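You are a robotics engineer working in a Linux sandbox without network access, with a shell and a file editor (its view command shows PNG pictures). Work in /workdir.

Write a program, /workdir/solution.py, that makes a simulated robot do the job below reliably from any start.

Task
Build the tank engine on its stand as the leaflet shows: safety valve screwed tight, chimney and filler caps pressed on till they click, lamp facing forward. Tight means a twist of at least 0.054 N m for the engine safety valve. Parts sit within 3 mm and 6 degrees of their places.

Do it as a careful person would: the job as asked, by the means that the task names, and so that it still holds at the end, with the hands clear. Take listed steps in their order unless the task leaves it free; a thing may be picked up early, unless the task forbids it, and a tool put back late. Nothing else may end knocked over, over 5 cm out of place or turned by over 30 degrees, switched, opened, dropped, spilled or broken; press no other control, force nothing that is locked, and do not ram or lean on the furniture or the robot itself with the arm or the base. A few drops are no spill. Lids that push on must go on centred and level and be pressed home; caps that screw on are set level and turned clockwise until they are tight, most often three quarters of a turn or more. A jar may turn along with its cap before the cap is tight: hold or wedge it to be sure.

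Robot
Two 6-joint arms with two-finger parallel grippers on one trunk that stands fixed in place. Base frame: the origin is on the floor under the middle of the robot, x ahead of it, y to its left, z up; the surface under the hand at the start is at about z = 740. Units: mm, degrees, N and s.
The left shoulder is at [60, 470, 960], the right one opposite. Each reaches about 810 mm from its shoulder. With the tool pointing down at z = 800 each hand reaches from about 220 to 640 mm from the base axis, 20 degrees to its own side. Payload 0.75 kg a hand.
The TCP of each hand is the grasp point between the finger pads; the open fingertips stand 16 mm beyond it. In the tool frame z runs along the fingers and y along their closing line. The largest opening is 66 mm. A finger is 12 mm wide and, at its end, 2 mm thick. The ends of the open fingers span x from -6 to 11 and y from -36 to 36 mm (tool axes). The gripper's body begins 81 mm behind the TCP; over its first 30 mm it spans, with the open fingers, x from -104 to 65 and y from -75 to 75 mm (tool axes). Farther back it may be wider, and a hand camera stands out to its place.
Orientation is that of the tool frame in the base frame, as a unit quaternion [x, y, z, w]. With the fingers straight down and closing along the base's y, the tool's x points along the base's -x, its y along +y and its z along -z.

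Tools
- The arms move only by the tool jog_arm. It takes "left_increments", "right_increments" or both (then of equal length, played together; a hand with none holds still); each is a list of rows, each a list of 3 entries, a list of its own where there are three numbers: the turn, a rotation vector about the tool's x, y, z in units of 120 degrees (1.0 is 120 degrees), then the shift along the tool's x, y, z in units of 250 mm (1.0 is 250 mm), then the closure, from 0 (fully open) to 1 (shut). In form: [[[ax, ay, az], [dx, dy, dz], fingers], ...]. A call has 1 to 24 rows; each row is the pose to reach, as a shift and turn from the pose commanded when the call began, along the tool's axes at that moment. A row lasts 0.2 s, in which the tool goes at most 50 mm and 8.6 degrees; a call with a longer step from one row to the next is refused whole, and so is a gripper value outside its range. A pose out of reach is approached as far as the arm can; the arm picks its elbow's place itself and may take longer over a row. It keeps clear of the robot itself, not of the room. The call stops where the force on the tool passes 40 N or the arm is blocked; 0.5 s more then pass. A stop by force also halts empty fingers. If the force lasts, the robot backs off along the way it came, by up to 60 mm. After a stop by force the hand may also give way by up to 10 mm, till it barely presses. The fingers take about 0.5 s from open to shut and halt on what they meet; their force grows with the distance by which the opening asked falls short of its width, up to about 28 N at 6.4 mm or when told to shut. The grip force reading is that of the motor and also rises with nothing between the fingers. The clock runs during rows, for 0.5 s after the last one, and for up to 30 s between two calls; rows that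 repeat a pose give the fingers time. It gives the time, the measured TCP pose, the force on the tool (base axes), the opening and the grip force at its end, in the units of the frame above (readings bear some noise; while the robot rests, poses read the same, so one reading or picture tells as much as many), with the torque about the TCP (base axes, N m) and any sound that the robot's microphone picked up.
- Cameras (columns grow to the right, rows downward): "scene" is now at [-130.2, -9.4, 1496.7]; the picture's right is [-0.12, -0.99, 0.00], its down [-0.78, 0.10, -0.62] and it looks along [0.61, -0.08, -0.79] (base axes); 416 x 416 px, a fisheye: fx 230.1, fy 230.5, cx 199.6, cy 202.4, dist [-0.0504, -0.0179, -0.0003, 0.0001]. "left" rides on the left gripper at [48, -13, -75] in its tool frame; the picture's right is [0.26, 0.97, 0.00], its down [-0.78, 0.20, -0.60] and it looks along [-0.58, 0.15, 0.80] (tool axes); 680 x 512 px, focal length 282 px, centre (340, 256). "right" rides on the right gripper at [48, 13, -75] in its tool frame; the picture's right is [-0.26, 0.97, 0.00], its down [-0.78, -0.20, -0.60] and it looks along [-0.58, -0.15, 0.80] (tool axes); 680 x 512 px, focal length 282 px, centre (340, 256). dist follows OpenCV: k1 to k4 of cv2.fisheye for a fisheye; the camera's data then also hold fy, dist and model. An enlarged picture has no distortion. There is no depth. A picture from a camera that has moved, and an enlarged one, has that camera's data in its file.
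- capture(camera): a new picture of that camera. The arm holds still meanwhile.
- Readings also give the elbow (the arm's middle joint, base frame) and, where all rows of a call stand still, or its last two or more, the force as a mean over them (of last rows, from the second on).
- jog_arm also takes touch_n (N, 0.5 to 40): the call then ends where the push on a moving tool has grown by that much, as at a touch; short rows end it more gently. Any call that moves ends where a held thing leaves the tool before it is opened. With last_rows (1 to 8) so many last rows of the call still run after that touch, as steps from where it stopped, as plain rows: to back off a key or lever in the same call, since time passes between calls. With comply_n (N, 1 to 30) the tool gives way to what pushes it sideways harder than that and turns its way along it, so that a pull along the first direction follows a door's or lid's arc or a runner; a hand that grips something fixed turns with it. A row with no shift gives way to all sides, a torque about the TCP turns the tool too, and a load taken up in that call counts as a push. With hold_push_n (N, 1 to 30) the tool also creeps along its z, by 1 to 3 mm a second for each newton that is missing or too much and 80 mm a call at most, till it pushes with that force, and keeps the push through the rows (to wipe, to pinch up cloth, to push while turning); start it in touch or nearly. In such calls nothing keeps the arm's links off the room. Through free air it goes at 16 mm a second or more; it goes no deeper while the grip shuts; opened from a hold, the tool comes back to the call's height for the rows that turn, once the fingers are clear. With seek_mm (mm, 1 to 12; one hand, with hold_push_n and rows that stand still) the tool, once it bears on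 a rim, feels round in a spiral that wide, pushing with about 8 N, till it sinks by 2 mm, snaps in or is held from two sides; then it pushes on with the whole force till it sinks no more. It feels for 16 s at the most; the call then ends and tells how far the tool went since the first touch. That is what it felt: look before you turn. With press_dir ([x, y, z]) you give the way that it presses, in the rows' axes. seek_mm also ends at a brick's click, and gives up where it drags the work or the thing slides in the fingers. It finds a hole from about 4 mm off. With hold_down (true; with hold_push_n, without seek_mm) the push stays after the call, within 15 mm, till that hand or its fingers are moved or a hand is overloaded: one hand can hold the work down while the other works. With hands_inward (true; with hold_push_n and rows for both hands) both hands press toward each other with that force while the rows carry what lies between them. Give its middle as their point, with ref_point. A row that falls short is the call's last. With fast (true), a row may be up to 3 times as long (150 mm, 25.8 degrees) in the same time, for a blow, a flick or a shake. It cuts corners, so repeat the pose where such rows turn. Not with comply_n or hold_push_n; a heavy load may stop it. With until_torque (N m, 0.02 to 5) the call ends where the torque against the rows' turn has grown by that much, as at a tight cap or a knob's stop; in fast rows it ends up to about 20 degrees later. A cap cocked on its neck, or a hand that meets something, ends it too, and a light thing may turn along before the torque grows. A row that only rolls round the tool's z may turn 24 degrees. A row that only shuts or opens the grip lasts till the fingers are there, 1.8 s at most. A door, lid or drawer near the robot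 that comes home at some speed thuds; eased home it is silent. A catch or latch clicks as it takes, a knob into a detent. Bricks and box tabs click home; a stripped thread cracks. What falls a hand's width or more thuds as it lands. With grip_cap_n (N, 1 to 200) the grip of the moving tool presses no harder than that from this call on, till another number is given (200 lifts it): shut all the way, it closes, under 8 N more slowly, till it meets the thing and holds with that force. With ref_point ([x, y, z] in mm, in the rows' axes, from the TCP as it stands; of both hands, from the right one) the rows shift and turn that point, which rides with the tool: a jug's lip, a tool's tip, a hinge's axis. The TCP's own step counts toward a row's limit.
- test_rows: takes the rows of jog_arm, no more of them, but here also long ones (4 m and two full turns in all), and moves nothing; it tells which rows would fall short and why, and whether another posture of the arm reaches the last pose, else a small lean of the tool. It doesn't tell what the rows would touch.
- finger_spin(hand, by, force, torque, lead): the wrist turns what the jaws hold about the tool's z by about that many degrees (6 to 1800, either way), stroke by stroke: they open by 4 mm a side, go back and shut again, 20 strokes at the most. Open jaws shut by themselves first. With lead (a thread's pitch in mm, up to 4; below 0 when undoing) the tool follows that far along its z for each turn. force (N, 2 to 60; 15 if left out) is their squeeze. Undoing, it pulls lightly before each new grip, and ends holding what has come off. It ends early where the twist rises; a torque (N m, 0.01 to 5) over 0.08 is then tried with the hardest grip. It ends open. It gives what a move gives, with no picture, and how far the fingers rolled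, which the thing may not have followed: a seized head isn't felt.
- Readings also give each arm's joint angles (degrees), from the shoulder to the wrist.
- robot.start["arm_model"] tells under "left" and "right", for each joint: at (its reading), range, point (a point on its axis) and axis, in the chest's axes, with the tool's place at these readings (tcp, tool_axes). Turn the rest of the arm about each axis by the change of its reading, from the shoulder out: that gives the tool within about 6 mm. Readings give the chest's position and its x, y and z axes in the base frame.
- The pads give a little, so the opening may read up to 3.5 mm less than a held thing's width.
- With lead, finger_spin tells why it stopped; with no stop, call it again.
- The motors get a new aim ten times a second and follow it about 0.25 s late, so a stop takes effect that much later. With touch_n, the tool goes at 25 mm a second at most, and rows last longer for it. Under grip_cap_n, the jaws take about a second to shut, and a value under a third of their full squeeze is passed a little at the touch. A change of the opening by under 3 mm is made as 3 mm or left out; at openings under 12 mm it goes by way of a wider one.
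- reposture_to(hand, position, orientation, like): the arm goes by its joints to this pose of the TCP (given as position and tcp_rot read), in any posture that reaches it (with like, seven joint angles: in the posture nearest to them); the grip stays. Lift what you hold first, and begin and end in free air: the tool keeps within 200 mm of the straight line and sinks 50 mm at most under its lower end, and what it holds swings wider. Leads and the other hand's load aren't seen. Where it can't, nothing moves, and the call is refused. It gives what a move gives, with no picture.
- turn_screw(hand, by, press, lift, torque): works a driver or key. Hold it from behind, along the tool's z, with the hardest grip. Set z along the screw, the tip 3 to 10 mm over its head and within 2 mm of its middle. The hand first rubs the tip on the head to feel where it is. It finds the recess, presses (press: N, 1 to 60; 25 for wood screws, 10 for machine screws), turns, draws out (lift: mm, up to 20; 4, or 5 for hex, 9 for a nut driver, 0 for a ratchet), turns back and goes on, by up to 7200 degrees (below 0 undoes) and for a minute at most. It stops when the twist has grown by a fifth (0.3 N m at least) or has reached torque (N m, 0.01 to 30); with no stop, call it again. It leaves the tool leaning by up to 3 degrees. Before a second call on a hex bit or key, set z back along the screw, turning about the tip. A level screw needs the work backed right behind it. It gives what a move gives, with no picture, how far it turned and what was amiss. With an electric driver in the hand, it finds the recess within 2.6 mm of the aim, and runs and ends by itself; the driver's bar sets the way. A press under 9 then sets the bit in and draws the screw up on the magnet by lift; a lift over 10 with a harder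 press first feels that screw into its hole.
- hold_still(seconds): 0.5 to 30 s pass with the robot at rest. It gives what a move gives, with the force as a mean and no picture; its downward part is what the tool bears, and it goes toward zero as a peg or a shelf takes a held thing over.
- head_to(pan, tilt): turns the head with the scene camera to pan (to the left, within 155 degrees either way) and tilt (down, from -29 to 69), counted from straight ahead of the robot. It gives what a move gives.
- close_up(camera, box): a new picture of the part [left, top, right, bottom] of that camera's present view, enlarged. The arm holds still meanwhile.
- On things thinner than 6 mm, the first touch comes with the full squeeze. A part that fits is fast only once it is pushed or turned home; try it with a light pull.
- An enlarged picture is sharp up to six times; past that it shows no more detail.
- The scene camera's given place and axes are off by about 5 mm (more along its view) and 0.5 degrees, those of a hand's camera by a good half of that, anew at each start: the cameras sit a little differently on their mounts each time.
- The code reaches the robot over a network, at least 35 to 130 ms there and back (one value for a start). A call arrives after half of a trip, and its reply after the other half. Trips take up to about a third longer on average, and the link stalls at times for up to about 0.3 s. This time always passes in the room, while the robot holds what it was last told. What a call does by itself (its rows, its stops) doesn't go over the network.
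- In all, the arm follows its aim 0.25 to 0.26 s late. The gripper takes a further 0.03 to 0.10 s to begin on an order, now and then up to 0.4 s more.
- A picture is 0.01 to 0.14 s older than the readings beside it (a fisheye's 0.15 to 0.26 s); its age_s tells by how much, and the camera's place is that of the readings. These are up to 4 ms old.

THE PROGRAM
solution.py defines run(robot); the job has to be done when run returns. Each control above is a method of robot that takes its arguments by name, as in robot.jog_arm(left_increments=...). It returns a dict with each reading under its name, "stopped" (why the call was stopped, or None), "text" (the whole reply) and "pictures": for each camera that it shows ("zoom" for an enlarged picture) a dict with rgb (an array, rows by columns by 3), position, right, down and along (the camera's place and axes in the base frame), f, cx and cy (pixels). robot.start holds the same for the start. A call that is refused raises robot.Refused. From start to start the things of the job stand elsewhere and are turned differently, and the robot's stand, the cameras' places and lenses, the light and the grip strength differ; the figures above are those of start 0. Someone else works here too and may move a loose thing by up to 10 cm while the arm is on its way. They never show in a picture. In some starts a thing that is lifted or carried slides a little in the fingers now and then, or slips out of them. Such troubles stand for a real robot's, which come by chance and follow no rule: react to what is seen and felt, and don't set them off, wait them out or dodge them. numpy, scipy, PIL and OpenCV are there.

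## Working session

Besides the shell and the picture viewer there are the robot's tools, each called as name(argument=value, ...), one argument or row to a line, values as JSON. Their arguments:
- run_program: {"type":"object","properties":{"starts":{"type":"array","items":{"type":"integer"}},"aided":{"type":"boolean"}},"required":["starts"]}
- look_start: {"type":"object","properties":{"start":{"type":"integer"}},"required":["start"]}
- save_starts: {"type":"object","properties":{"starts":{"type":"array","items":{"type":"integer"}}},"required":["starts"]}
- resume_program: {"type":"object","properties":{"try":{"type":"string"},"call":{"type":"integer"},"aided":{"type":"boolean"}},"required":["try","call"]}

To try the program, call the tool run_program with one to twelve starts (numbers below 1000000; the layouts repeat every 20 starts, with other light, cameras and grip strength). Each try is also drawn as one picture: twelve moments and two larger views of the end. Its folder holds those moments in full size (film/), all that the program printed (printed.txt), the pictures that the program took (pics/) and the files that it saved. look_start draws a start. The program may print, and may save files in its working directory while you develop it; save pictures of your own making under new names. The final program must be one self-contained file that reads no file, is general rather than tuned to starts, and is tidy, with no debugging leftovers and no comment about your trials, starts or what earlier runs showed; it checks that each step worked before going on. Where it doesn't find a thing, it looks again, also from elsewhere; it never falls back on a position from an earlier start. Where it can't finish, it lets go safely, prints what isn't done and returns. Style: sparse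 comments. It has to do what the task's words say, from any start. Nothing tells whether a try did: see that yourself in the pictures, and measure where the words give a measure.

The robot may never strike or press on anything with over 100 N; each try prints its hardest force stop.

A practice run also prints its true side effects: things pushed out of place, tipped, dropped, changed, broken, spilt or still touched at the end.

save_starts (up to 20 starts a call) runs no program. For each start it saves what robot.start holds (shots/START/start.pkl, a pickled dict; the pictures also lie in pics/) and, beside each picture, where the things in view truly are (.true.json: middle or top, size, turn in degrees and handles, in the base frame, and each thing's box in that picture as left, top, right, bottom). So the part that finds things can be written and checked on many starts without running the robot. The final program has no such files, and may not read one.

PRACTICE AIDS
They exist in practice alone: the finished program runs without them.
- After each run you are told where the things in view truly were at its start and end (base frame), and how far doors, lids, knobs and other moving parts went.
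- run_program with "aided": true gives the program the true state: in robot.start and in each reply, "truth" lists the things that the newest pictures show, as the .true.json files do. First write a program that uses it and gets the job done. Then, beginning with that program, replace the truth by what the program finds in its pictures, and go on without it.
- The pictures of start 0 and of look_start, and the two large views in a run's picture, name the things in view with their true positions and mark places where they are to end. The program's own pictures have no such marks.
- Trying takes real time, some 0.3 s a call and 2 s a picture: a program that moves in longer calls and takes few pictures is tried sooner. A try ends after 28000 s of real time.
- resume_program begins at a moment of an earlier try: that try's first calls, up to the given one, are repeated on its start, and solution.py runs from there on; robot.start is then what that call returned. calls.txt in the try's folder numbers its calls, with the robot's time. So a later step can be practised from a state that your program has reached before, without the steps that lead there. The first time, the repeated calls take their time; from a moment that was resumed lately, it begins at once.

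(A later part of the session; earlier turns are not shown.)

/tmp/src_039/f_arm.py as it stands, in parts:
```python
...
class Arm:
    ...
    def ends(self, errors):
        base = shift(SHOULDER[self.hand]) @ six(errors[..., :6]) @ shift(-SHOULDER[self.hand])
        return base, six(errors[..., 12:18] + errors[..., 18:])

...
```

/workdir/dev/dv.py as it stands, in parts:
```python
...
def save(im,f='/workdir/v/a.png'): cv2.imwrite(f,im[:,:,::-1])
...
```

run_program(
  starts=[100,101,102,103,104,105,106,107,108,109,110,111],
)

```text
start 100: the program ran to its end; ended at 1883 s after 1072 calls; force stops 0; side effects: none; picture: runs/039_start100/film.png
truly, at the start (base frame, mm): wheelset middle [385.0, 136.0, 771.0], turned -90.0 degrees; wheelset middle [321.0, -2.0, 765.0], turned -65.0 degrees; engine chassis middle [400.0, -178.0, 770.0], turned -94.0 degrees; side tank middle [449.0, 44.0, 767.0], turned 57.0 degrees; side tank middle [485.0, 161.0, 767.0], turned 134.0 degrees; smokebox middle [623.0, -64.0, 784.0], turned 78.0 degrees; engine boiler middle [635.0, 210.0, 779.0], turned 43.0 degrees; gas tank middle [602.0, -607.0, 753.0], turned 178.0 degrees; engine cab middle [585.0, -380.0, 791.0], turned -94.0 degrees; coal bunker middle [429.0, -582.0, 749.0], turned 82.0 degrees; cab roof middle [331.0, -453.0, 761.0], turned 179.0 degrees; steam dome middle [532.0, -557.0, 762.0], turned -95.0 degrees; sand dome middle [368.0, -346.0, 760.0], turned -92.0 degrees; head lamp middle [613.0, -113.0, 761.0], turned 154.0 degrees; footplate toolbox middle [398.0, -414.0, 758.0], turned -180.0 degrees; engine safety valve middle [665.0, 92.0, 748.0], turned -167.0 degrees
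truly, at the end (base frame, mm): wheelset middle [532.0, -225.0, 784.0], turned -90.0 degrees; wheelset middle [531.0, -135.0, 784.0], turned 90.0 degrees; engine chassis middle [532.0, -177.0, 796.0], turned -90.0 degrees; side tank middle [497.0, -177.0, 828.0], turned -90.0 degrees; smokebox middle [531.0, -97.0, 845.0], turned -90.0 degrees; engine boiler middle [532.0, -175.0, 843.0], turned -90.0 degrees; gas tank middle [533.0, -255.0, 834.0], turned -53.0 degrees; engine cab middle [532.0, -255.0, 852.0], turned 91.0 degrees; coal bunker middle [533.0, -288.0, 828.0], turned -90.0 degrees; cab roof middle [532.0, -255.0, 900.0], turned 91.0 degrees; sand dome middle [532.0, -138.0, 879.0], turned -130.0 degrees; head lamp middle [531.0, -67.0, 822.0], turned -90.0 degrees; footplate toolbox middle [495.0, -95.0, 819.0], turned -90.0 degrees; engine safety valve middle [532.0, -208.0, 885.0], turned -179.0 degrees; engine chimney middle [531.0, -100.0, 895.0], turned -148.0 degrees; filler cap middle [566.0, -137.0, 845.0], turned -147.0 degrees
left filler cap: the fingers didn't get round the cap
safety valve: the fingers missed the valve
bunker: the fingers didn't get round the bunker
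bunker: the bunker didn't go down
bunker: the bunker didn't go down
The engine is built.

start 101: the program ran to its end; ended at 1925 s after 1055 calls; force stops 0; side effects: none; picture: runs/039_start101/film.png
truly, at the start (base frame, mm): wheelset middle [514.0, 319.0, 765.0], turned 177.0 degrees; wheelset middle [327.0, 317.0, 765.0], turned -139.0 degrees; engine chassis middle [400.0, -78.0, 770.0], turned -94.0 degrees; side tank middle [460.0, 195.0, 767.0], turned -90.0 degrees; side tank middle [387.0, 158.0, 767.0], turned -102.0 degrees; smokebox middle [678.0, 195.0, 775.0], turned 42.0 degrees; engine boiler middle [590.0, 220.0, 782.0], turned -94.0 degrees; gas tank middle [563.0, -382.0, 773.0], turned -79.0 degrees; engine cab middle [774.0, -395.0, 782.0], turned -29.0 degrees; coal bunker middle [373.0, -277.0, 767.0], turned 178.0 degrees; cab roof middle [388.0, -466.0, 760.0], turned 56.0 degrees; steam dome middle [513.0, -330.0, 762.0], turned 101.0 degrees; sand dome middle [477.0, -417.0, 760.0], turned 172.0 degrees; head lamp middle [588.0, -247.0, 761.0], turned 178.0 degrees; footplate toolbox middle [376.0, -362.0, 758.0], turned -162.0 degrees; engine safety valve middle [654.0, 124.0, 748.0], turned 3.0 degrees
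truly, at the end (base frame, mm): engine chassis middle [529.0, -79.0, 796.0], turned -90.0 degrees; side tank middle [494.0, -79.0, 828.0], turned -90.0 degrees; side tank middle [564.0, -78.0, 828.0], turned -90.0 degrees; smokebox middle [528.0, 3.0, 845.0], turned -90.0 degrees; engine boiler middle [529.0, -75.0, 843.0], turned -90.0 degrees; engine cab middle [529.0, -156.0, 852.0], turned 90.0 degrees; cab roof middle [530.0, -156.0, 900.0], turned -90.0 degrees; steam dome middle [529.0, -73.0, 881.0], turned -115.0 degrees; sand dome middle [528.0, -38.0, 879.0], turned 131.0 degrees; head lamp middle [529.0, 33.0, 822.0], turned -89.0 degrees; engine safety valve middle [529.0, -108.0, 885.0], turned -44.0 degrees; engine chimney middle [528.0, 0.0, 895.0], turned 168.0 degrees; filler cap middle [563.0, -38.0, 845.0], turned 117.0 degrees
right filler cap: the right filler cap didn't click
right filler cap: the right filler cap didn't click
The engine is built.

start 102: the program ran to its end; ended at 1523 s after 868 calls; force stops 0; side effects: none; picture: runs/039_start102/film.png
truly, at the start (base frame, mm): wheelset middle [397.0, 268.0, 770.0], turned 169.0 degrees; wheelset middle [325.0, 411.0, 765.0], turned -165.0 degrees; engine chassis middle [400.0, 22.0, 770.0], turned -94.0 degrees; side tank middle [516.0, 233.0, 767.0], turned -134.0 degrees; side tank middle [451.0, 408.0, 765.0], turned 21.0 degrees; smokebox middle [608.0, 254.0, 784.0], turned 56.0 degrees; engine boiler middle [623.0, 389.0, 779.0], turned 22.0 degrees; gas tank middle [685.0, -333.0, 753.0], turned -92.0 degrees; engine cab middle [574.0, -173.0, 791.0], turned -79.0 degrees; coal bunker middle [386.0, -376.0, 764.0], turned 147.0 degrees; cab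 roof middle [347.0, -259.0, 761.0], turned 97.0 degrees; sand dome middle [528.0, -358.0, 760.0], turned 160.0 degrees; head lamp middle [650.0, -141.0, 752.0], turned 139.0 degrees; footplate toolbox middle [495.0, -306.0, 758.0], turned -167.0 degrees; engine safety valve middle [653.0, 316.0, 748.0], turned 177.0 degrees; engine chimney middle [670.0, -274.0, 750.0], turned -77.0 degrees
truly, at the end (base frame, mm): engine chassis middle [530.0, 23.0, 796.0], turned -90.0 degrees; side tank middle [495.0, 23.0, 828.0], turned -90.0 degrees; side tank middle [564.0, 23.0, 828.0], turned -90.0 degrees; smokebox middle [529.0, 104.0, 845.0], turned -90.0 degrees; engine boiler middle [529.0, 26.0, 843.0], turned -90.0 degrees; engine cab middle [530.0, -55.0, 852.0], turned -90.0 degrees; coal bunker middle [530.0, -88.0, 828.0], turned -90.0 degrees; cab roof middle [529.0, -55.0, 900.0], turned -90.0 degrees; steam dome middle [529.0, 29.0, 881.0], turned 143.0 degrees; sand dome middle [529.0, 63.0, 879.0], turned -123.0 degrees; head lamp middle [529.0, 134.0, 822.0], turned -90.0 degrees; footplate toolbox middle [493.0, 106.0, 819.0], turned -90.0 degrees; engine chimney middle [529.0, 101.0, 895.0], turned -130.0 degrees; filler cap middle [564.0, 63.0, 845.0], turned -160.0 degrees
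The engine is built.

start 103: the program ran to its end; ended at 2001 s after 1139 calls; force stops 3, the hardest at 47 N; side effects: none; picture: runs/039_start103/film.png
truly, at the start (base frame, mm): wheelset middle [403.0, 310.0, 770.0], turned -47.0 degrees; wheelset middle [431.0, 20.0, 770.0], turned -8.0 degrees; engine chassis middle [335.0, 33.0, 765.0], turned 90.0 degrees; side tank middle [389.0, 253.0, 767.0], turned -179.0 degrees; side tank middle [495.0, 339.0, 767.0], turned 99.0 degrees; smokebox middle [695.0, 267.0, 775.0], turned 122.0 degrees; engine boiler middle [590.0, 270.0, 782.0], turned -93.0 degrees; gas tank middle [665.0, -236.0, 764.0], turned 61.0 degrees; engine cab middle [588.0, -259.0, 791.0], turned 157.0 degrees; coal bunker middle [476.0, -215.0, 767.0], turned -10.0 degrees; cab roof middle [354.0, -387.0, 761.0], turned -143.0 degrees; steam dome middle [315.0, -272.0, 753.0], turned -30.0 degrees; sand dome middle [297.0, -174.0, 750.0], turned 68.0 degrees; head lamp middle [624.0, 51.0, 761.0], turned -95.0 degrees; footplate toolbox middle [417.0, -139.0, 758.0], turned -179.0 degrees; engine safety valve middle [569.0, 152.0, 757.0], turned -20.0 degrees
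truly, at the end (base frame, mm): engine chassis middle [531.0, -28.0, 796.0], turned -90.0 degrees; side tank middle [496.0, -27.0, 828.0], turned -90.0 degrees; side tank middle [566.0, -28.0, 828.0], turned -90.0 degrees; smokebox middle [531.0, 53.0, 845.0], turned -90.0 degrees; engine boiler middle [531.0, -25.0, 843.0], turned -90.0 degrees; gas tank middle [531.0, -105.0, 834.0], turned 84.0 degrees; engine cab middle [530.0, -105.0, 852.0], turned 90.0 degrees; cab roof middle [530.0, -105.0, 900.0], turned 90.0 degrees; steam dome middle [530.0, -22.0, 881.0], turned -122.0 degrees; sand dome middle [531.0, 13.0, 879.0], turned -146.0 degrees; head lamp middle [531.0, 83.0, 822.0], turned -92.0 degrees; footplate toolbox middle [495.0, 56.0, 819.0], turned -91.0 degrees; engine safety valve middle [530.0, -58.0, 885.0], turned 135.0 degrees; engine chimney middle [531.0, 51.0, 895.0], turned 32.0 degrees; filler cap middle [566.0, 12.0, 845.0], turned 6.0 degrees; filler cap middle [496.0, 13.0, 845.0], turned 109.0 degrees
rear wheelset: the left arm stopped: stopped in row 9 (left hand): the held thing left the tool; the commanded pose is now the measured one
chimney: the right arm stopped: stopped in row 5 (right hand): the held thing left the tool; the commanded pose is now the measured one
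chimney: the right arm stopped: stopped in row 9 (right hand): the force on the tool passed its limit at 40 N (the readings are from after the stop); the commanded pose is now the measured one
chimney: the right arm stopped: stopped in row 4 (right hand): the force on the tool passed its limit at 47 N (the readings are from after the stop); the commanded pose is now the measured one
cab: the right arm stopped: stopped in row 4 (right hand): the force on the tool passed its limit at 40 N (the readings are from after the stop); the commanded pose is now the measured one
cab: the cab isn't where it was
The engine is built.

start 104: the program ran to its end; ended at 1748 s after 974 calls; force stops 0; side effects: none; picture: runs/039_start104/film.png
truly, at the start (base frame, mm): wheelset middle [351.0, 159.0, 770.0], turned -145.0 degrees; wheelset middle [484.0, 224.0, 770.0], turned 176.0 degrees; engine chassis middle [313.0, -116.0, 770.0], turned 97.0 degrees; side tank middle [468.0, 81.0, 767.0], turned -171.0 degrees; side tank middle [375.0, 249.0, 767.0], turned -167.0 degrees; smokebox middle [624.0, 25.0, 765.0], turned -83.0 degrees; engine boiler middle [585.0, 233.0, 779.0], turned -15.0 degrees; gas tank middle [509.0, -487.0, 773.0], turned -82.0 degrees; engine cab middle [713.0, -422.0, 782.0], turned 37.0 degrees; coal bunker middle [400.0, -310.0, 767.0], turned 100.0 degrees; cab roof middle [301.0, -395.0, 761.0], turned 146.0 degrees; steam dome middle [444.0, -449.0, 762.0], turned -152.0 degrees; sand dome middle [388.0, -377.0, 760.0], turned 48.0 degrees; footplate toolbox middle [406.0, -189.0, 758.0], turned 109.0 degrees; engine safety valve middle [609.0, -255.0, 748.0], turned 162.0 degrees; engine chimney middle [618.0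, -120.0, 750.0], turned -59.0 degrees
truly, at the end (base frame, mm): engine chassis middle [481.0, -128.0, 796.0], turned -90.0 degrees; side tank middle [516.0, -128.0, 828.0], turned -91.0 degrees; side tank middle [447.0, -127.0, 828.0], turned -90.0 degrees; smokebox middle [482.0, -46.0, 845.0], turned -90.0 degrees; engine boiler middle [481.0, -125.0, 843.0], turned -91.0 degrees; engine cab middle [481.0, -205.0, 852.0], turned 90.0 degrees; coal bunker middle [481.0, -238.0, 828.0], turned 89.0 degrees; cab roof middle [481.0, -204.0, 900.0], turned -90.0 degrees; steam dome middle [481.0, -122.0, 881.0], turned -13.0 degrees; sand dome middle [482.0, -88.0, 879.0], turned 6.0 degrees; head lamp middle [482.0, -17.0, 822.0], turned -89.0 degrees; footplate toolbox middle [446.0, -44.0, 819.0], turned 90.0 degrees; engine safety valve middle [481.0, -158.0, 885.0], turned -173.0 degrees; engine chimney middle [482.0, -49.0, 895.0], turned -119.0 degrees; filler cap middle [516.0, -88.0, 845.0], turned 176.0 degrees; filler cap middle [447.0, -87.0, 845.0], turned 39.0 degrees
The engine is built.

start 105: the program ran to its end; ended at 1900 s after 1060 calls; force stops 0; side effects: none; picture: runs/039_start105/film.png
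truly, at the start (base frame, mm): wheelset middle [288.0, 346.0, 765.0], turned 82.0 degrees; wheelset middle [342.0, 253.0, 770.0], turned 133.0 degrees; engine chassis middle [350.0, 72.0, 770.0], turned -94.0 degrees; side tank middle [413.0, 291.0, 767.0], turned -80.0 degrees; side tank middle [426.0, 419.0, 767.0], turned 160.0 degrees; smokebox middle [575.0, 211.0, 784.0], turned 11.0 degrees; engine boiler middle [635.0, 451.0, 760.0], turned 101.0 degrees; gas tank middle [698.0, -200.0, 764.0], turned -112.0 degrees; engine cab middle [679.0, -287.0, 782.0], turned 78.0 degrees; coal bunker middle [307.0, -116.0, 767.0], turned 5.0 degrees; cab roof middle [300.0, -249.0, 761.0], turned 7.0 degrees; steam dome middle [381.0, -209.0, 762.0], turned 92.0 degrees; sand dome middle [374.0, -337.0, 750.0], turned -44.0 degrees; head lamp middle [557.0, -134.0, 761.0], turned 140.0 degrees; footplate toolbox middle [368.0, -136.0, 758.0], turned -38.0 degrees; engine safety valve middle [601.0, 297.0, 751.0], turned -92.0 degrees
truly, at the end (base frame, mm): engine chassis middle [480.0, 72.0, 796.0], turned -90.0 degrees; side tank middle [445.0, 73.0, 828.0], turned -90.0 degrees; side tank middle [515.0, 73.0, 828.0], turned -89.0 degrees; smokebox middle [480.0, 154.0, 845.0], turned -90.0 degrees; engine boiler middle [480.0, 76.0, 843.0], turned -90.0 degrees; engine cab middle [480.0, -5.0, 852.0], turned 90.0 degrees; coal bunker middle [480.0, -38.0, 828.0], turned -90.0 degrees; cab roof middle [480.0, -5.0, 900.0], turned -90.0 degrees; steam dome middle [481.0, 79.0, 881.0], turned -154.0 degrees; sand dome middle [480.0, 113.0, 879.0], turned 139.0 degrees; head lamp middle [480.0, 183.0, 822.0], turned -88.0 degrees; footplate toolbox middle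 [444.0, 155.0, 819.0], turned 90.0 degrees; engine safety valve middle [480.0, 43.0, 885.0], turned -6.0 degrees; engine chimney middle [480.0, 151.0, 895.0], turned 113.0 degrees; filler cap middle [445.0, 113.0, 845.0], turned 39.0 degrees; filler cap middle [514.0, 113.0, 846.0], turned 136.0 degrees
left filler cap: the fingers didn't get round the cap
boiler: the left arm stopped: stopped in row 4 (left hand): the held thing left the tool; the commanded pose is now the measured one
The engine is built.

start 106: the program ran to its end; ended at 696 s after 391 calls; force stops 0; side effects: none; picture: runs/039_start106/film.png
truly, at the start (base frame, mm): wheelset middle [292.0, 349.0, 770.0], turned 153.0 degrees; wheelset middle [429.0, 213.0, 770.0], turned -72.0 degrees; engine chassis middle [350.0, 22.0, 770.0], turned -94.0 degrees; side tank middle [412.0, 408.0, 765.0], turned 22.0 degrees; side tank middle [438.0, 304.0, 767.0], turned 38.0 degrees; smokebox middle [640.0, 195.0, 764.0], turned 117.0 degrees; engine boiler middle [610.0, 331.0, 779.0], turned -54.0 degrees; gas tank middle [553.0, -65.0, 773.0], turned -94.0 degrees; engine cab middle [575.0, -343.0, 791.0], turned -107.0 degrees; coal bunker middle [423.0, -180.0, 767.0], turned -94.0 degrees; cab roof middle [399.0, -289.0, 761.0], turned -87.0 degrees; steam dome middle [448.0, -349.0, 762.0], turned 169.0 degrees; sand dome middle [365.0, -173.0, 760.0], turned -138.0 degrees; head lamp middle [497.0, -344.0, 761.0], turned -97.0 degrees; footplate toolbox middle [303.0, -380.0, 748.0], turned 29.0 degrees; engine chimney middle [527.0, -190.0, 759.0], turned -51.0 degrees
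truly, at the end (base frame, mm): wheelset middle [481.0, 65.0, 784.0], turned 90.0 degrees; wheelset middle [399.0, -67.0, 770.0], turned -159.0 degrees; engine chassis middle [398.0, 102.0, 789.0], turned 109.0 degrees; side tank middle [412.0, 408.0, 765.0], turned 22.0 degrees; side tank middle [438.0, 304.0, 767.0], turned 38.0 degrees; smokebox middle [528.0, 285.0, 773.0], turned 130.0 degrees; engine boiler middle [610.0, 331.0, 779.0], turned -54.0 degrees; gas tank middle [384.0, -396.0, 764.0], turned 26.0 degrees; engine cab middle [575.0, -343.0, 791.0], turned -107.0 degrees; coal bunker middle [423.0, -180.0, 767.0], turned -94.0 degrees; cab roof middle [399.0, -289.0, 761.0], turned -87.0 degrees; steam dome middle [448.0, -349.0, 762.0], turned 169.0 degrees; sand dome middle [365.0, -173.0, 760.0], turned -138.0 degrees; head lamp middle [497.0, -344.0, 761.0], turned -97.0 degrees; footplate toolbox middle [303.0, -380.0, 748.0], turned 29.0 degrees; engine safety valve middle [454.0, -438.0, 748.0], turned 158.0 degrees
front wheelset: the left arm stopped: stopped in row 15 (left hand): the held thing left the tool; the commanded pose is now the measured one
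chassis: the chassis slipped out of the fingers
chassis: the chassis isn't in sight
chassis: there is no way to bring the chassis to its place
chassis: there is no way to bring the chassis to its place
chassis: there is no way to bring the chassis to its place
chassis: there is no way to bring the chassis to its place
chassis: there is no way to bring the chassis to its place
chassis: there is no way to bring the chassis to its place
chassis: there is no way to bring the chassis to its place
chassis: there is no way to bring the chassis to its place
chassis: there is no way to bring the chassis to its place
chassis: there is no way to bring the chassis to its place
chassis: there is no way to bring the chassis to its place
chassis: there is no way to bring the chassis to its place
Not done: chassis, toolbox, right tank, left tank, lamp, smokebox, boiler, safety valve, sand dome, steam dome, bunker, gas tank, cab, roof, right filler cap, left filler cap, chimney

start 107: the program ran to its end; ended at 1713 s after 974 calls; force stops 0; side effects: none; picture: runs/039_start107/film.png
truly, at the start (base frame, mm): wheelset middle [465.0, 302.0, 770.0], turned -13.0 degrees; wheelset middle [373.0, 211.0, 770.0], turned -64.0 degrees; engine chassis middle [387.0, -16.0, 770.0], turned -94.0 degrees; side tank middle [387.0, 391.0, 767.0], turned 3.0 degrees; side tank middle [492.0, 410.0, 766.0], turned 69.0 degrees; smokebox middle [685.0, 129.0, 760.0], turned 31.0 degrees; engine boiler middle [591.0, 394.0, 779.0], turned 133.0 degrees; gas tank middle [547.0, -291.0, 773.0], turned 134.0 degrees; engine cab middle [615.0, -205.0, 791.0], turned 96.0 degrees; coal bunker middle [407.0, -222.0, 767.0], turned -63.0 degrees; cab roof middle [400.0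, -290.0, 761.0], turned -86.0 degrees; sand dome middle [316.0, -295.0, 755.0], turned 51.0 degrees; head lamp middle [618.0, -296.0, 761.0], turned 7.0 degrees; footplate toolbox middle [309.0, -242.0, 748.0], turned 67.0 degrees; engine safety valve middle [540.0, 216.0, 757.0], turned -123.0 degrees; engine chimney middle [649.0, -371.0, 750.0], turned 19.0 degrees
truly, at the end (base frame, mm): engine chassis middle [530.0, 22.0, 796.0], turned -90.0 degrees; side tank middle [496.0, 23.0, 828.0], turned -90.0 degrees; side tank middle [564.0, 22.0, 828.0], turned -90.0 degrees; smokebox middle [530.0, 103.0, 845.0], turned -90.0 degrees; engine boiler middle [530.0, 25.0, 843.0], turned -90.0 degrees; engine cab middle [530.0, -56.0, 852.0], turned 90.0 degrees; coal bunker middle [529.0, -89.0, 828.0], turned 90.0 degrees; cab roof middle [530.0, -56.0, 900.0], turned 90.0 degrees; steam dome middle [529.0, 28.0, 881.0], turned 93.0 degrees; sand dome middle [530.0, 62.0, 879.0], turned -97.0 degrees; head lamp middle [530.0, 133.0, 822.0], turned -91.0 degrees; footplate toolbox middle [494.0, 105.0, 819.0], turned -90.0 degrees; engine safety valve middle [530.0, -8.0, 885.0], turned 43.0 degrees; engine chimney middle [530.0, 100.0, 895.0], turned -141.0 degrees; filler cap middle [564.0, 62.0, 845.0], turned -137.0 degrees; filler cap middle [496.0, 63.0, 845.0], turned 164.0 degrees
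left tank: the left tank didn't go down
left tank: the left tank didn't go down
The engine is built.

start 108: the program ran to its end; ended at 1642 s after 946 calls; force stops 0; side effects: none; picture: runs/039_start108/film.png
truly, at the start (base frame, mm): wheelset middle [463.0, 314.0, 770.0], turned -15.0 degrees; wheelset middle [353.0, 181.0, 770.0], turned -100.0 degrees; engine chassis middle [350.0, -28.0, 770.0], turned -94.0 degrees; side tank middle [410.0, 245.0, 767.0], turned -90.0 degrees; side tank middle [317.0, 342.0, 767.0], turned 177.0 degrees; smokebox middle [570.0, -3.0, 784.0], turned 162.0 degrees; engine boiler middle [576.0, 297.0, 782.0], turned -55.0 degrees; gas tank middle [492.0, -447.0, 753.0], turned -178.0 degrees; engine cab middle [710.0, -260.0, 782.0], turned -177.0 degrees; coal bunker middle [286.0, -288.0, 767.0], turned -90.0 degrees; cab roof middle [367.0, -391.0, 761.0], turned -33.0 degrees; steam dome middle [264.0, -209.0, 757.0], turned 103.0 degrees; sand dome middle [455.0, -276.0, 760.0], turned -5.0 degrees; head lamp middle [540.0, -278.0, 761.0], turned 137.0 degrees; footplate toolbox middle [449.0, -327.0, 758.0], turned 21.0 degrees; engine safety valve middle [560.0, 60.0, 767.0], turned -90.0 degrees
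truly, at the end (base frame, mm): engine chassis middle [479.0, -28.0, 796.0], turned -90.0 degrees; side tank middle [514.0, -28.0, 828.0], turned -90.0 degrees; side tank middle [444.0, -27.0, 828.0], turned -90.0 degrees; smokebox middle [479.0, 53.0, 845.0], turned -91.0 degrees; engine boiler middle [479.0, -25.0, 843.0], turned -90.0 degrees; engine cab middle [479.0, -105.0, 852.0], turned -90.0 degrees; cab roof middle [479.0, -105.0, 900.0], turned 90.0 degrees; steam dome middle [479.0, -22.0, 881.0], turned -9.0 degrees; sand dome middle [479.0, 12.0, 879.0], turned -32.0 degrees; head lamp middle [479.0, 83.0, 822.0], turned -90.0 degrees; footplate toolbox middle [443.0, 55.0, 819.0], turned -90.0 degrees; engine safety valve middle [479.0, -58.0, 885.0], turned -84.0 degrees; engine chimney middle [479.0, 50.0, 895.0], turned -163.0 degrees; filler cap middle [514.0, 12.0, 845.0], turned -24.0 degrees; filler cap middle [444.0, 13.0, 845.0], turned -161.0 degrees
The engine is built.

start 109: the program ran to its end; ended at 1759 s after 1042 calls; force stops 1, the hardest at 40 N; side effects: none; picture: runs/039_start109/film.png
truly, at the start (base frame, mm): wheelset middle [369.0, 203.0, 770.0], turned 136.0 degrees; wheelset middle [445.0, 317.0, 765.0], turned 40.0 degrees; engine chassis middle [400.0, -78.0, 770.0], turned -94.0 degrees; side tank middle [460.0, 195.0, 767.0], turned -90.0 degrees; side tank middle [515.0, 195.0, 767.0], turned -89.0 degrees; smokebox middle [590.0, 174.0, 784.0], turned -86.0 degrees; engine boiler middle [750.0, 218.0, 773.0], turned -123.0 degrees; gas tank middle [673.0, -337.0, 764.0], turned -44.0 degrees; engine cab middle [564.0, -320.0, 791.0], turned -45.0 degrees; coal bunker middle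 [323.0, -238.0, 766.0], turned 84.0 degrees; cab roof middle [359.0, -362.0, 761.0], turned -65.0 degrees; steam dome middle [441.0, -315.0, 762.0], turned -97.0 degrees; sand dome middle [476.0, -382.0, 760.0], turned 84.0 degrees; head lamp middle [632.0, 30.0, 761.0], turned -60.0 degrees; footplate toolbox middle [316.0, -176.0, 749.0], turned -74.0 degrees; engine safety valve middle [582.0, 277.0, 757.0], turned 46.0 degrees
truly, at the end (base frame, mm): engine chassis middle [531.0, -77.0, 796.0], turned -89.0 degrees; side tank middle [565.0, -77.0, 828.0], turned -89.0 degrees; side tank middle [496.0, -78.0, 828.0], turned -89.0 degrees; smokebox middle [530.0, 4.0, 845.0], turned -89.0 degrees; engine boiler middle [531.0, -75.0, 843.0], turned -89.0 degrees; engine cab middle [531.0, -155.0, 852.0], turned -89.0 degrees; cab roof middle [531.0, -155.0, 900.0], turned 91.0 degrees; steam dome middle [531.0, -71.0, 881.0], turned -110.0 degrees; sand dome middle [530.0, -38.0, 879.0], turned 89.0 degrees; head lamp middle [530.0, 33.0, 822.0], turned -92.0 degrees; engine safety valve middle [531.0, -108.0, 885.0], turned -176.0 degrees; engine chimney middle [530.0, 1.0, 895.0], turned -80.0 degrees; filler cap middle [565.0, -37.0, 845.0], turned 88.0 degrees
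right filler cap: the right arm stopped: stopped in row 4 (right hand): the force on the tool passed its limit at 40 N (the readings are from after the stop); the commanded pose is now the measured one
The engine is built.

start 110: the program ran to its end; ended at 1709 s after 957 calls; force stops 0; side effects: none; picture: runs/039_start110/film.png
truly, at the start (base frame, mm): wheelset middle [305.0, 327.0, 770.0], turned 141.0 degrees; wheelset middle [335.0, 201.0, 771.0], turned -90.0 degrees; engine chassis middle [350.0, -28.0, 770.0], turned -94.0 degrees; side tank middle [410.0, 245.0, 767.0], turned -90.0 degrees; side tank middle [477.0, 216.0, 767.0], turned 89.0 degrees; smokebox middle [539.0, 168.0, 784.0], turned 139.0 degrees; engine boiler middle [619.0, 334.0, 779.0], turned -1.0 degrees; gas tank middle [499.0, -301.0, 773.0], turned 167.0 degrees; engine cab middle [705.0, -382.0, 782.0], turned 24.0 degrees; coal bunker middle [385.0, -213.0, 767.0], turned 131.0 degrees; cab roof middle [299.0, -345.0, 761.0], turned -68.0 degrees; sand dome middle [267.0, -233.0, 751.0], turned -101.0 degrees; head lamp middle [624.0, -201.0, 752.0], turned 114.0 degrees; footplate toolbox middle [328.0, -202.0, 758.0], turned 128.0 degrees; engine chimney middle [585.0, -52.0, 758.0], turned 8.0 degrees; filler cap middle [586.0, 107.0, 755.0], turned 43.0 degrees
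truly, at the end (base frame, mm): wheelset middle [480.0, -75.0, 784.0], turned -90.0 degrees; engine chassis middle [480.0, -28.0, 796.0], turned -91.0 degrees; side tank middle [445.0, -28.0, 828.0], turned -91.0 degrees; smokebox middle [480.0, 53.0, 845.0], turned -91.0 degrees; engine boiler middle [479.0, -26.0, 843.0], turned -91.0 degrees; engine cab middle [478.0, -106.0, 852.0], turned 89.0 degrees; cab roof middle [478.0, -106.0, 900.0], turned 89.0 degrees; steam dome middle [479.0, -23.0, 881.0], turned 117.0 degrees; sand dome middle [479.0, 12.0, 879.0], turned 147.0 degrees; head lamp middle [481.0, 82.0, 822.0], turned -89.0 degrees; footplate toolbox middle [444.0, 55.0, 819.0], turned -91.0 degrees; engine safety valve middle [479.0, -59.0, 885.0], turned 138.0 degrees; engine chimney middle [480.0, 50.0, 895.0], turned -111.0 degrees; filler cap middle [515.0, 11.0, 845.0], turned 176.0 degrees; filler cap middle [446.0, 12.0, 845.0], turned -161.0 degrees
The engine is built.

start 111: the program ran to its end; ended at 1612 s after 927 calls; force stops 0; side effects: none; picture: runs/039_start111/film.png
truly, at the start (base frame, mm): wheelset middle [471.0, 315.0, 770.0], turned 25.0 degrees; wheelset middle [354.0, 232.0, 770.0], turned -101.0 degrees; engine chassis middle [400.0, 22.0, 770.0], turned -94.0 degrees; side tank middle [376.0, 415.0, 764.0], turned -26.0 degrees; side tank middle [515.0, 295.0, 767.0], turned -89.0 degrees; smokebox middle [627.0, 278.0, 784.0], turned 175.0 degrees; engine boiler middle [668.0, 363.0, 779.0], turned -33.0 degrees; gas tank middle [686.0, -275.0, 764.0], turned 130.0 degrees; engine cab middle [599.0, -211.0, 791.0], turned -126.0 degrees; coal bunker middle [353.0, -303.0, 767.0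], turned 73.0 degrees; cab roof middle [437.0, -343.0, 761.0], turned 176.0 degrees; steam dome middle [399.0, -164.0, 762.0], turned -33.0 degrees; head lamp middle [571.0, -288.0, 761.0], turned 21.0 degrees; footplate toolbox middle [449.0, -192.0, 758.0], turned -98.0 degrees; engine safety valve middle [665.0, 178.0, 748.0], turned 64.0 degrees; engine chimney middle [668.0, -359.0, 750.0], turned -96.0 degrees
truly, at the end (base frame, mm): wheelset middle [530.0, 65.0, 784.0], turned 90.0 degrees; engine chassis middle [530.0, 23.0, 796.0], turned -90.0 degrees; side tank middle [495.0, 23.0, 828.0], turned -90.0 degrees; smokebox middle [530.0, 104.0, 845.0], turned -90.0 degrees; engine boiler middle [530.0, 26.0, 843.0], turned -89.0 degrees; engine cab middle [531.0, -54.0, 852.0], turned -90.0 degrees; coal bunker middle [530.0, -88.0, 828.0], turned -90.0 degrees; cab roof middle [531.0, -54.0, 900.0], turned 90.0 degrees; steam dome middle [530.0, 29.0, 881.0], turned 28.0 degrees; sand dome middle [530.0, 63.0, 879.0], turned 41.0 degrees; head lamp middle [530.0, 134.0, 822.0], turned -89.0 degrees; footplate toolbox middle [494.0, 105.0, 819.0], turned -90.0 degrees; engine chimney middle [530.0, 101.0, 895.0], turned -145.0 degrees; filler cap middle [495.0, 63.0, 845.0], turned 114.0 degrees
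right tank: the tank isn't where it was
The engine is built.
```

```bash
cd /workdir; ls runs/039_start100 runs/039_start100/film; python3 -c "
from PIL import Image
import glob
for f in sorted(glob.glob('runs/039_start100/film/*'))[-4:]+['runs/039_start100/film.png']:
    try: print(f, Image.open(f).size)
    except Exception as e: print(f,e)
"; ls runs/039_start106/pics | wc -l; cut -c1-150 runs/039_start106/calls.txt | sed -n '1,3p'
```

```text
runs/039_start100:
calls.txt
film
film.png
pics
printed.txt
solution.py

runs/039_start100/film:
00_0s.png
01_45s.png
02_104s.png
03_161s.png
04_241s.png
05_451s.png
06_623s.png
07_969s.png
08_1135s.png
09_1326s.png
10_1634s.png
11_1883s.png
runs/039_start100/film/08_1135s.png (640, 400)
runs/039_start100/film/09_1326s.png (640, 400)
runs/039_start100/film/10_1634s.png (640, 400)
runs/039_start100/film/11_1883s.png (640, 400)
runs/039_start100/film.png (1280, 1000)
322
1 0.8 s reposture_to
2 3.7 s jog_arm
3 4.5 s reposture_to
```

View /workdir/runs/039_start106/film.png

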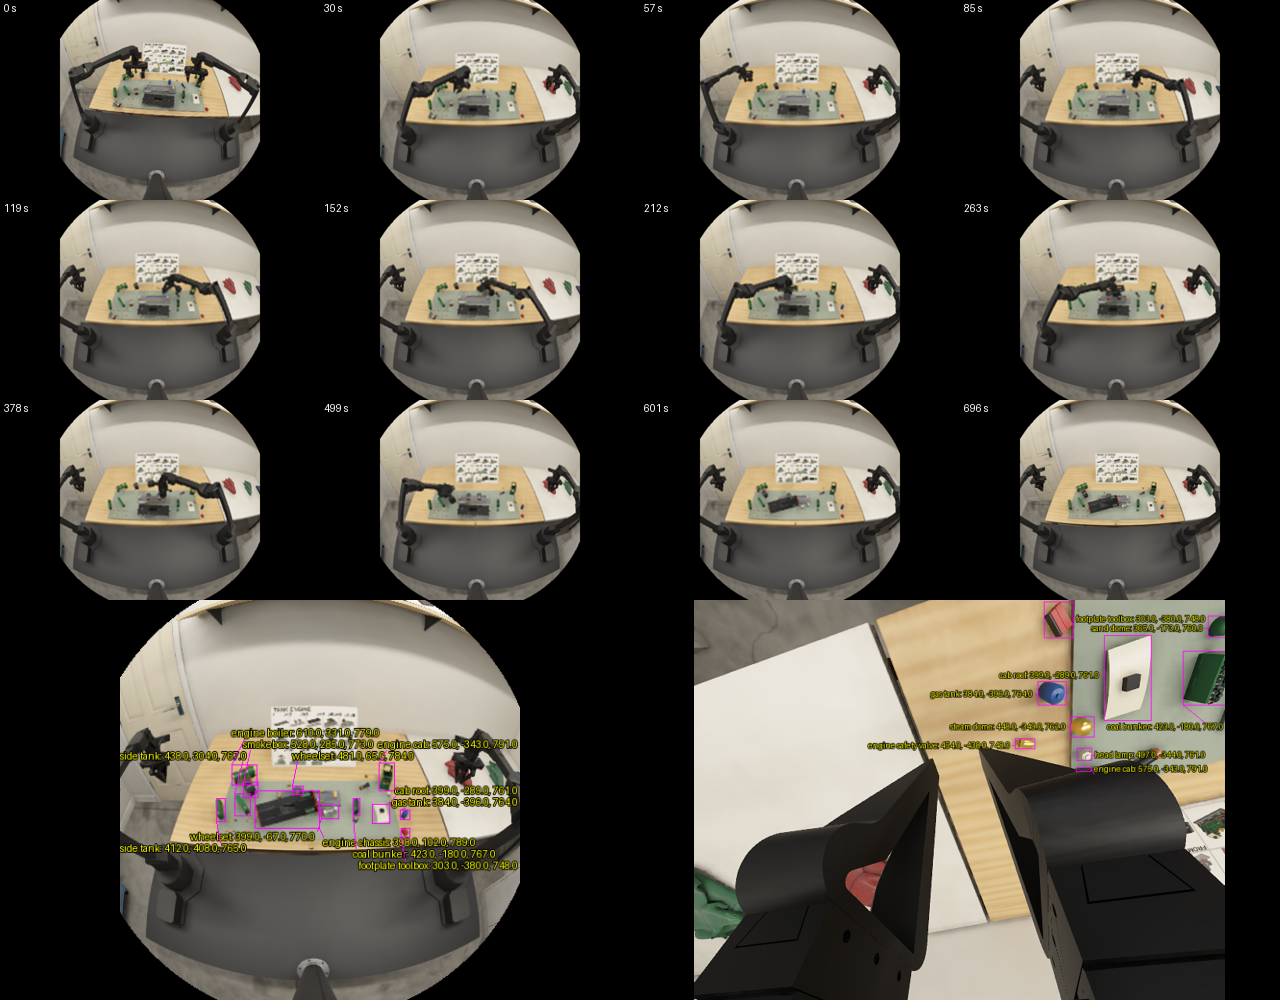

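```bash
cd /workdir; ls runs/039_start106/pics | tail -42 | grep png | tr '\n' ' '; echo; sed -n '325,391p' runs/039_start106/calls.txt | cut -c1-40 | tr '\n' ';'; echo; python3 - <<'EOF'
from PIL import Image, ImageDraw
import glob, json, numpy as np
tiles=[]
for s in [100,101,102,103,104,105,107,108,109,110,111]:
    ps=sorted(glob.glob(f'runs/039_start{s}/pics/*.png'),key=lambda p:int(p.split('/')[-1].split('_')[0]))
    print(s,[p.split('/')[-1] for p in ps[-3:]])
EOF
```

```text
388_zoom.png 389_zoom.png 390_zoom.png 391_zoom.png 392_zoom.png 393_zoom.png 394_zoom.png 395_zoom.png 397_left.png 400_right.png 403_left.png 406_right.png 410_left.png 412_left.png 414_left.png 417_right.png 418_zoom.png 421_left.png 424_right.png 428_left.png 431_right.png 
325 568.1 s jog_arm;326 568.1 s capture;327 572.3 s jog_arm;328 575.1 s jog_arm;329 575.2 s capture;330 578.4 s jog_arm;331 580.4 s jog_arm;332 580.5 s capture;333 583.8 s jog_arm;334 583.8 s capture;335 587.3 s jog_arm;336 589.5 s jog_arm;337 589.5 s capture;338 592.4 s jog_arm;339 592.5 s capture;340 596.0 s jog_arm;341 596.1 s capture;342 600.6 s jog_arm;343 604.2 s jog_arm;344 604.2 s capture;345 608.6 s jog_arm;346 608.7 s capture;347 608.7 s close_up;348 608.8 s close_up;349 608.9 s close_up;350 608.9 s close_up;351 609.0 s close_up;352 609.0 s close_up;353 609.1 s close_up;354 609.2 s close_up;355 609.2 s close_up;356 609.3 s close_up;357 613.0 s jog_arm;358 613.1 s capture;359 616.6 s jog_arm;360 620.6 s jog_arm;361 620.6 s capture;362 625.4 s jog_arm;363 628.2 s jog_arm;364 628.3 s capture;365 632.1 s jog_arm;366 635.6 s jog_arm;367 635.7 s capture;368 640.1 s jog_arm;369 642.7 s jog_arm;370 642.7 s capture;371 648.4 s jog_arm;372 648.5 s capture;373 652.7 s jog_arm;374 652.7 s capture;375 657.5 s jog_arm;376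 661.1 s jog_arm;377 661.1 s capture;378 661.2 s close_up;379 665.5 s jog_arm;380 668.1 s jog_arm;381 668.2 s capture;382 671.7 s jog_arm;383 675.9 s jog_arm;384 676.0 s capture;385 681.2 s jog_arm;386 684.0 s jog_arm;387 684.0 s capture;388 687.7 s jog_arm;389 691.5 s jog_arm;390 691.5 s capture;391 696.1 s jog_arm;
100 ['1115_zoom.png', '1128_right.png', '1129_zoom.png']
101 ['1096_zoom.png', '1112_right.png', '1113_zoom.png']
102 ['910_zoom.png', '922_right.png', '923_zoom.png']
103 ['1189_zoom.png', '1199_right.png', '1200_zoom.png']
104 ['1028_zoom.png', '1030_right.png', '1031_zoom.png']
105 ['1104_zoom.png', '1117_right.png', '1118_zoom.png']
107 ['1016_zoom.png', '1034_right.png', '1035_zoom.png']
108 ['985_zoom.png', '1002_right.png', '1003_zoom.png']
109 ['1083_zoom.png', '1098_right.png', '1099_zoom.png']
110 ['996_zoom.png', '1013_right.png', '1014_zoom.png']
111 ['964_zoom.png', '980_right.png', '981_zoom.png']
```

```bash
cd /workdir; sed -n '/^def strain/,$p' src/h_plan.py | sed -n '12,215p'
```

```text
def crowding(gap):
    cost = 0.5 * np.maximum(1 - gap / 12, 0) + 3 * np.maximum(1 - gap / 4, 0) ** 2 + 8 * np.maximum(0.5 - gap, 0)
    return np.where(gap > -1.2, cost, np.inf)


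def cheapest(options):
    """Of some tuples of arrays that begin with a cost for each arm and grasp, the entries of least cost."""
    columns = [np.array(column) for column in zip(*options)]
    best = (columns[0].argmin(0), *np.indices(columns[0].shape[1:]))
    return [column[best] for column in columns]


def stances(kind, inverted):
    """Poses, on a top at height 0, in which a part may be put down on its way; upside down only if it is so already."""
    turns, heights = rests(SHAPES[kind])
    if kind == "wheelset":
        return [shift(0, 0, 21)]
    poses = [] if kind == "valve" else [shift(0, 0, -SHAPES[kind].low[2])]
    ups = turns[np.argmin(np.abs(turns[:, 2, 2])), 2:] if kind in ROUND else np.vstack([np.eye(3)[:2], -np.eye(3)[:2]])
    for up in [*(() if kind in ("chassis", "roof") else ups), *[-UP] * inverted]:
        k = np.argmax(turns[:, 2] @ up)
        if angle(turns[k, 2], up) < 16:
            poses.append(frame(turns[k], heights[k] * UP - turns[k] @ SHAPES[kind].middle))
    return poses


def floor_plan(scene, obstacles):
    """Cells of the board and the table, with their distance from any thing and from any edge."""
    low, size = np.array([-620, -200]), (110, 310)
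    taken, edges = np.zeros(size, np.uint8), np.ones(size, np.uint8)

    def outline(corners):
        return cv2.convexHull(np.int32(np.round((corners[:, :2] - low) / CELL)))

    for body in obstacles:
        corners = apply(inv(scene.bench.T) @ body.T, body.shape.corners)
        if body.kind in ("table", "board"):
            cv2.polylines(edges, [outline(corners)], True, 0)
        else:
            for piece in np.split(corners, body.shape.first_corner[1:]):
                cv2.fillConvexPoly(taken, outline(piece), 1)
    x, y = np.meshgrid(low[0] + CELL * np.arange(size[1]), low[1] + CELL * np.arange(size[0]))
    level = np.where((np.abs(x) < 380) & (np.abs(y - 45) < 155), 0, -9)
    return np.stack([x, y, level], -1), [CELL * cv2.distanceTransform(free, cv2.DIST_L2, 5) for free in (1 - taken, edges)]


class Planner:
    """Finds the cheapest chain of picks and put-downs, by either arm, that ends at a part's seat.

    Ghosts are the parts that will be on the engine by the time this one is due."""

    def __init__(self, scene, part, seat, rise, ghosts):
        self.scene, self.part, self.seat, self.rise = scene, part, seat, rise
        self.twins, self.weight = symmetries(part.kind, 48), WEIGHTS.get(part.kind, 0)
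        self.obstacles, self.ghosts = scene.obstacles(part), ghosts
        self.holder = next((arm for arm in scene.arms if arm.load is part), None)
        self.grasps = grasps(part.kind)
        if self.holder:
            held = inv(part.local)[None], [self.holder.width], [np.inf]
            self.grasps = Grasps(*map(np.concatenate, zip(self.grasps, held)))

    def holds(self, pose, spare, rise, obstacles, wanted=True, sweep=0):
        """For each arm and grasp: the least cost of it on the part at a pose, and the twin of that pose that gives it.

        With a sweep, so many twins to either side count too. The grasp that a hand has now is judged leniently."""
        tool, width, toll = self.grasps
        poses = pose @ self.twins
        T = poses[None] @ tool[:, None]
        steep = (T[..., 2, 2] < -0.25) & np.reshape(wanted, (-1, 1))
        cost = np.full((2,) + steep.shape, np.inf)
        for k, arm in enumerate(self.scene.arms):
            cost[k, steep] = strain(arm, T[steep], rise, self.weight, 3 * np.isinf(toll)[np.nonzero(steep)[0]])
        able = np.isfinite(cost).any(0)
        g = np.nonzero(able)[0]
        cost[:, able] += crowding(hand_gaps(T[able], np.minimum(width + spare, OPEN)[g], obstacles, 12.0) + np.isinf(toll)[g])
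        cost = np.max([np.roll(cost, step, 2) for step in range(-sweep, sweep + 1)], 0)
        return cost.min(2), poses[cost.argmin(2)]

    def picks(self, obstacles, shunned=()):
        """For each arm and grasp: the least cost of picking the part up, the pose that it's taken for, and the spare opening.

        Where no good grasp is in reach, the pads may twist a light part into one."""
        part, found = self.part, []
        tries = [(0, PICK_SPARE, 0), (0, 5, 1.5)] + [(s * a, PICK_SPARE + a / 3, 2 + a / 8) for a in (12, 24, 36, 48) for s in SIDES]
        for twist, spare, toll in tries[:2 if part.kind == "chassis" or not self.scene.grounds(part) else None]:
            if found and min(cost.min() for cost, *_ in found) < toll + 2.5:
                break
            cost, poses = self.holds(turned(part.T, about("z", twist), part.middle), spare, 15, obstacles)
            k, g = np.nonzero(np.isfinite(cost))
            T = poses[k, g] @ self.grasps.tool[g]
            if twist:
                cost[k, g] += crowding(hand_gaps(T, np.minimum(self.grasps.width[g] + spare, OPEN), [part], 4.0))
            for arm, failed in shunned:
                cost[k, g] += 5 * (k == self.scene.arms.index(arm)) * (np.sum(T[:, :3, :3] * failed[:3, :3], (1, 2)) > 2.9)
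            found.append((cost + toll + self.grasps.cost, poses, np.full(cost.shape, spare)))
        return cheapest(found)

    def drops(self, seat, obstacles):
        """For each arm and grasp: the least cost of bringing the part to its seat, and the pose that it has there.

        The valve needs room for a stroke. A cap may be let go of higher up, or aslant, on its neck."""
        tries = [(np.eye(4), 0, 0)]
        if self.part.kind == "valve":
            tries = [(np.eye(4), 6, 0), (np.eye(4), 4, 1.5), (np.eye(4), 2, 5)]
        if self.part.kind == "cap":
            tries += [(frame(about("x", a), 2.5 * UP), 0, 1.5 + a ** 2 / 36) for a in (0, 6, -6, 12, -12)]
        found = []
        for change, sweep, toll in tries:
            cost, poses = self.holds(seat @ change, 10 if sweep else DROP_SPARE, self.rise, obstacles, sweep=sweep)
            found.append((cost + toll, poses))
        return cheapest(found)

    def in_place(self):
        """How to take hold of the part again where it stands in its socket, or None."""
        cost, poses = self.drops(self.part.T, self.obstacles)
        k, g = np.unravel_index((cost + self.grasps.cost).argmin(), cost.shape)
        leg = Leg(cost[k, g], self.scene.arms[k], self.grasps.tool[g], self.grasps.width[g], 10, poses[k, g], poses[k, g], True)
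        return leg if np.isfinite(leg.cost) else None

    def blocker(self):
        """A loose part that makes this one much harder to pick up, or None."""
        loose = [other for other in self.scene.loose if other is not self.part]
        crowded = self.picks(self.obstacles)[0].min()
        if crowded > 9:
            cost, poses, spares = self.picks([body for body in self.obstacles if body not in loose])
            k, g = np.unravel_index(cost.argmin(), cost.shape)
            if cost[k, g] < crowded - 7:
                T, opening = (poses[k, g] @ self.grasps.tool[g])[None], min(self.grasps.width[g] + spares[k, g], OPEN)
                return min(loose, key=lambda other: hand_gaps(T, opening, [other])[0])
        return None

    def shut_in(self):
        """Whether the wheelsets, once they are on the stand, will make the part much harder to pick up."""
        now, then = (self.picks(self.scene.floors + more)[0].min() for more in ([], self.ghosts[:2]))
        return then > now + 3

    def stages(self):
        """Poses for putting the part down, with the cost of each arm and grasp there, heeding only the top below."""
        scene, (tool, width, _) = self.scene, self.grasps
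        floor = Body("board", SHAPES["board"], np.eye(4))
        cells, (room, inland) = floor_plan(scene, self.obstacles + self.ghosts)
        places = apply(scene.bench.T, cells)
        remote = norm(places[None, ..., :2] - HAVENS[:, None, None])
        room[scene.behind_engine(places)] = 0
        for stance in stances(self.part.kind, bool(self.part.T[2, 2] < -0.8)):
            upright = self.part.kind in ROUND and abs(stance[2, 2]) > 0.99
            local = (stance @ self.twins[::1 + (self.part.kind in ROUND)])[None] @ tool[:, None]
            cost = np.full(local.shape[:2], np.inf)
            steep = local[..., 2, 2] < -0.5
            cost[steep] = crowding(hand_gaps(local[steep], np.minimum(width + PICK_SPARE, OPEN)[np.nonzero(steep)[0]], [floor], 12.0))
            g, s = np.nonzero(np.isfinite(cost))
            for yaw in frame(about("z", np.arange(0, 1 if upright else 360, 20))) if len(g) else ():
                foot = np.round(apply(yaw @ stance, hull_corners(self.part.shape))[:, :2] / CELL).astype(np.int32)
                middle = np.abs(foot).max()
                kernel = cv2.fillConvexPoly(np.zeros((2 * middle + 1,) * 2, np.uint8), cv2.convexHull(foot + middle), 1)
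                clear, level = (cv2.erode(x, kernel, borderValue=0) for x in (room, inland))
                worth = np.where((clear > 10) & (level > 6), np.minimum(clear, 55) + np.minimum(level, 20), -np.inf) - 0.6 * remote
                for k in {np.argmax(w) for w in worth if np.isfinite(w.max())}:
                    pose = scene.bench.T @ shift(cells.reshape(-1, 3)[k]) @ yaw
                    costs = np.full((2, len(tool)), np.inf, np.float32)
                    for row, arm in zip(costs, scene.arms):
                        if norm(pose[:2, 3] - SHOULDER[arm.hand][:2]) < 770:
                            np.minimum.at(row, g, strain(arm, pose @ local[g, s], 15, self.weight) + cost[g, s])
                    yield pose @ stance, costs + np.float32(max(1 - clear.ravel()[k] / 40, 0))

    def first_leg(self, shunned=(), early=False):
        """What to do next with the part, or None; early, it only goes to where it can be fetched from later."""
        scene, grasp, later = self.scene, self.grasps, self.obstacles + self.ghosts
        if self.holder:
            first = np.full((2, len(grasp.tool)), np.inf)
            first[scene.arms.index(self.holder), -1] = 0
            sources, spares = np.broadcast_to(self.part.T, first.shape + (4, 4)), np.full(first.shape, PICK_SPARE)
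        else:
            first, sources, spares = self.picks(self.obstacles, shunned)

        def leg(entry, targets, rest, final):
            k, g = np.unravel_index((first + entry).argmin(), first.shape)
            return Leg(first[k, g] + entry[k, g] + rest, scene.arms[k], grasp.tool[g], grasp.width[g], spares[k, g],
                       sources[k, g], targets[k, g], final)

        last, targets = self.drops(self.seat, later)
        best = leg(last, targets, np.inf if early else 0, True)
        stages = list(self.stages()) if best.cost > (25 if self.holder else 10) and np.isfinite(first).any() else []
        costs, checked = np.float32([cost for _, cost in stages]), {}
        for _ in range(80 if stages else 0):
            onward = last
            for _ in range(3):
                rest = (costs + np.float32(grasp.cost + onward)).min((1, 2)) + REGRASP
                onward = np.minimum(last, (costs + rest[:, None, None]).min(0))
            total = (np.float32(first) + costs).min((1, 2)) + rest
            i = total.argmin()
            if not total[i] < best.cost:
                break
            if i in checked:
                best = leg(costs[i], checked[i], rest[i], False)
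                break
            costs[i], checked[i] = self.holds(stages[i][0], PICK_SPARE, 15, later, np.isfinite(costs[i]).any(0))
        return best if np.isfinite(best.cost) else None
```

```bash
cd /workdir; python3 - <<'EOF'
from PIL import Image, ImageDraw
import glob
S=[100,101,102,103,104,105,107,108,109,110,111]
M=Image.new('RGB',(4*400,3*330))
for i,s in enumerate(S):
    ps=sorted(glob.glob(f'runs/039_start{s}/pics/*_right.png')+glob.glob(f'runs/039_start{s}/pics/*_left.png'),key=lambda p:int(p.split('/')[-1].split('_')[0]))
    im=Image.open(f'runs/039_start{s}/film.png').crop((0,600,1280,1000)).crop((220,130,420,295)).resize((400,330),Image.LANCZOS)
    im=Image.open(sorted(glob.glob(f'runs/039_start{s}/film/*'))[-1]).crop((240,130,400,262)).resize((400,330),Image.LANCZOS)
    ImageDraw.Draw(im).text((4,4),str(s),fill='red')
    M.paste(im,(i%4*400,i//4*330))
M.save('v/ends.png')
ps=sorted(glob.glob('runs/039_start106/pics/*.png'),key=lambda p:int(p.split('/')[-1].split('_')[0]))
print([p.split('/')[-1][:-4] for p in ps if int(p.split('/')[-1].split('_')[0])>325])
EOF
sed -n '296,325p' runs/039_start106/calls.txt | cut -c1-60 | tr '\n' ';'
```

```text
['330_left', '334_left', '337_right', '339_scene', '340_zoom', '341_zoom', '342_zoom', '343_zoom', '344_zoom', '345_zoom', '346_zoom', '347_zoom', '348_zoom', '349_zoom', '354_left', '357_right', '360_left', '364_right', '367_left', '370_right', '372_right', '375_left', '377_left', '379_left', '383_right', '385_scene', '386_zoom', '387_zoom', '388_zoom', '389_zoom', '390_zoom', '391_zoom', '392_zoom', '393_zoom', '394_zoom', '395_zoom', '397_left', '400_right', '403_left', '406_right', '410_left', '412_left', '414_left', '417_right', '418_zoom', '421_left', '424_right', '428_left', '431_right']
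296 526.5 s jog_arm;297 526.6 s capture;298 530.8 s jog_arm;299 535.0 s jog_arm;300 535.0 s capture;301 539.4 s jog_arm;302 539.5 s capture;303 539.5 s close_up;304 539.6 s close_up;305 539.6 s close_up;306 539.7 s close_up;307 539.7 s close_up;308 539.8 s close_up;309 539.8 s close_up;310 539.9 s close_up;311 540.0 s close_up;312 540.0 s close_up;313 544.5 s jog_arm;314 546.1 s jog_arm;315 546.9 s reposture_to;316 549.1 s jog_arm;317 549.1 s capture;318 554.0 s jog_arm;319 556.3 s jog_arm;320 556.4 s capture;321 559.2 s jog_arm;322 561.6 s jog_arm;323 561.7 s capture;324 565.1 s jog_arm;325 568.1 s jog_arm;
```

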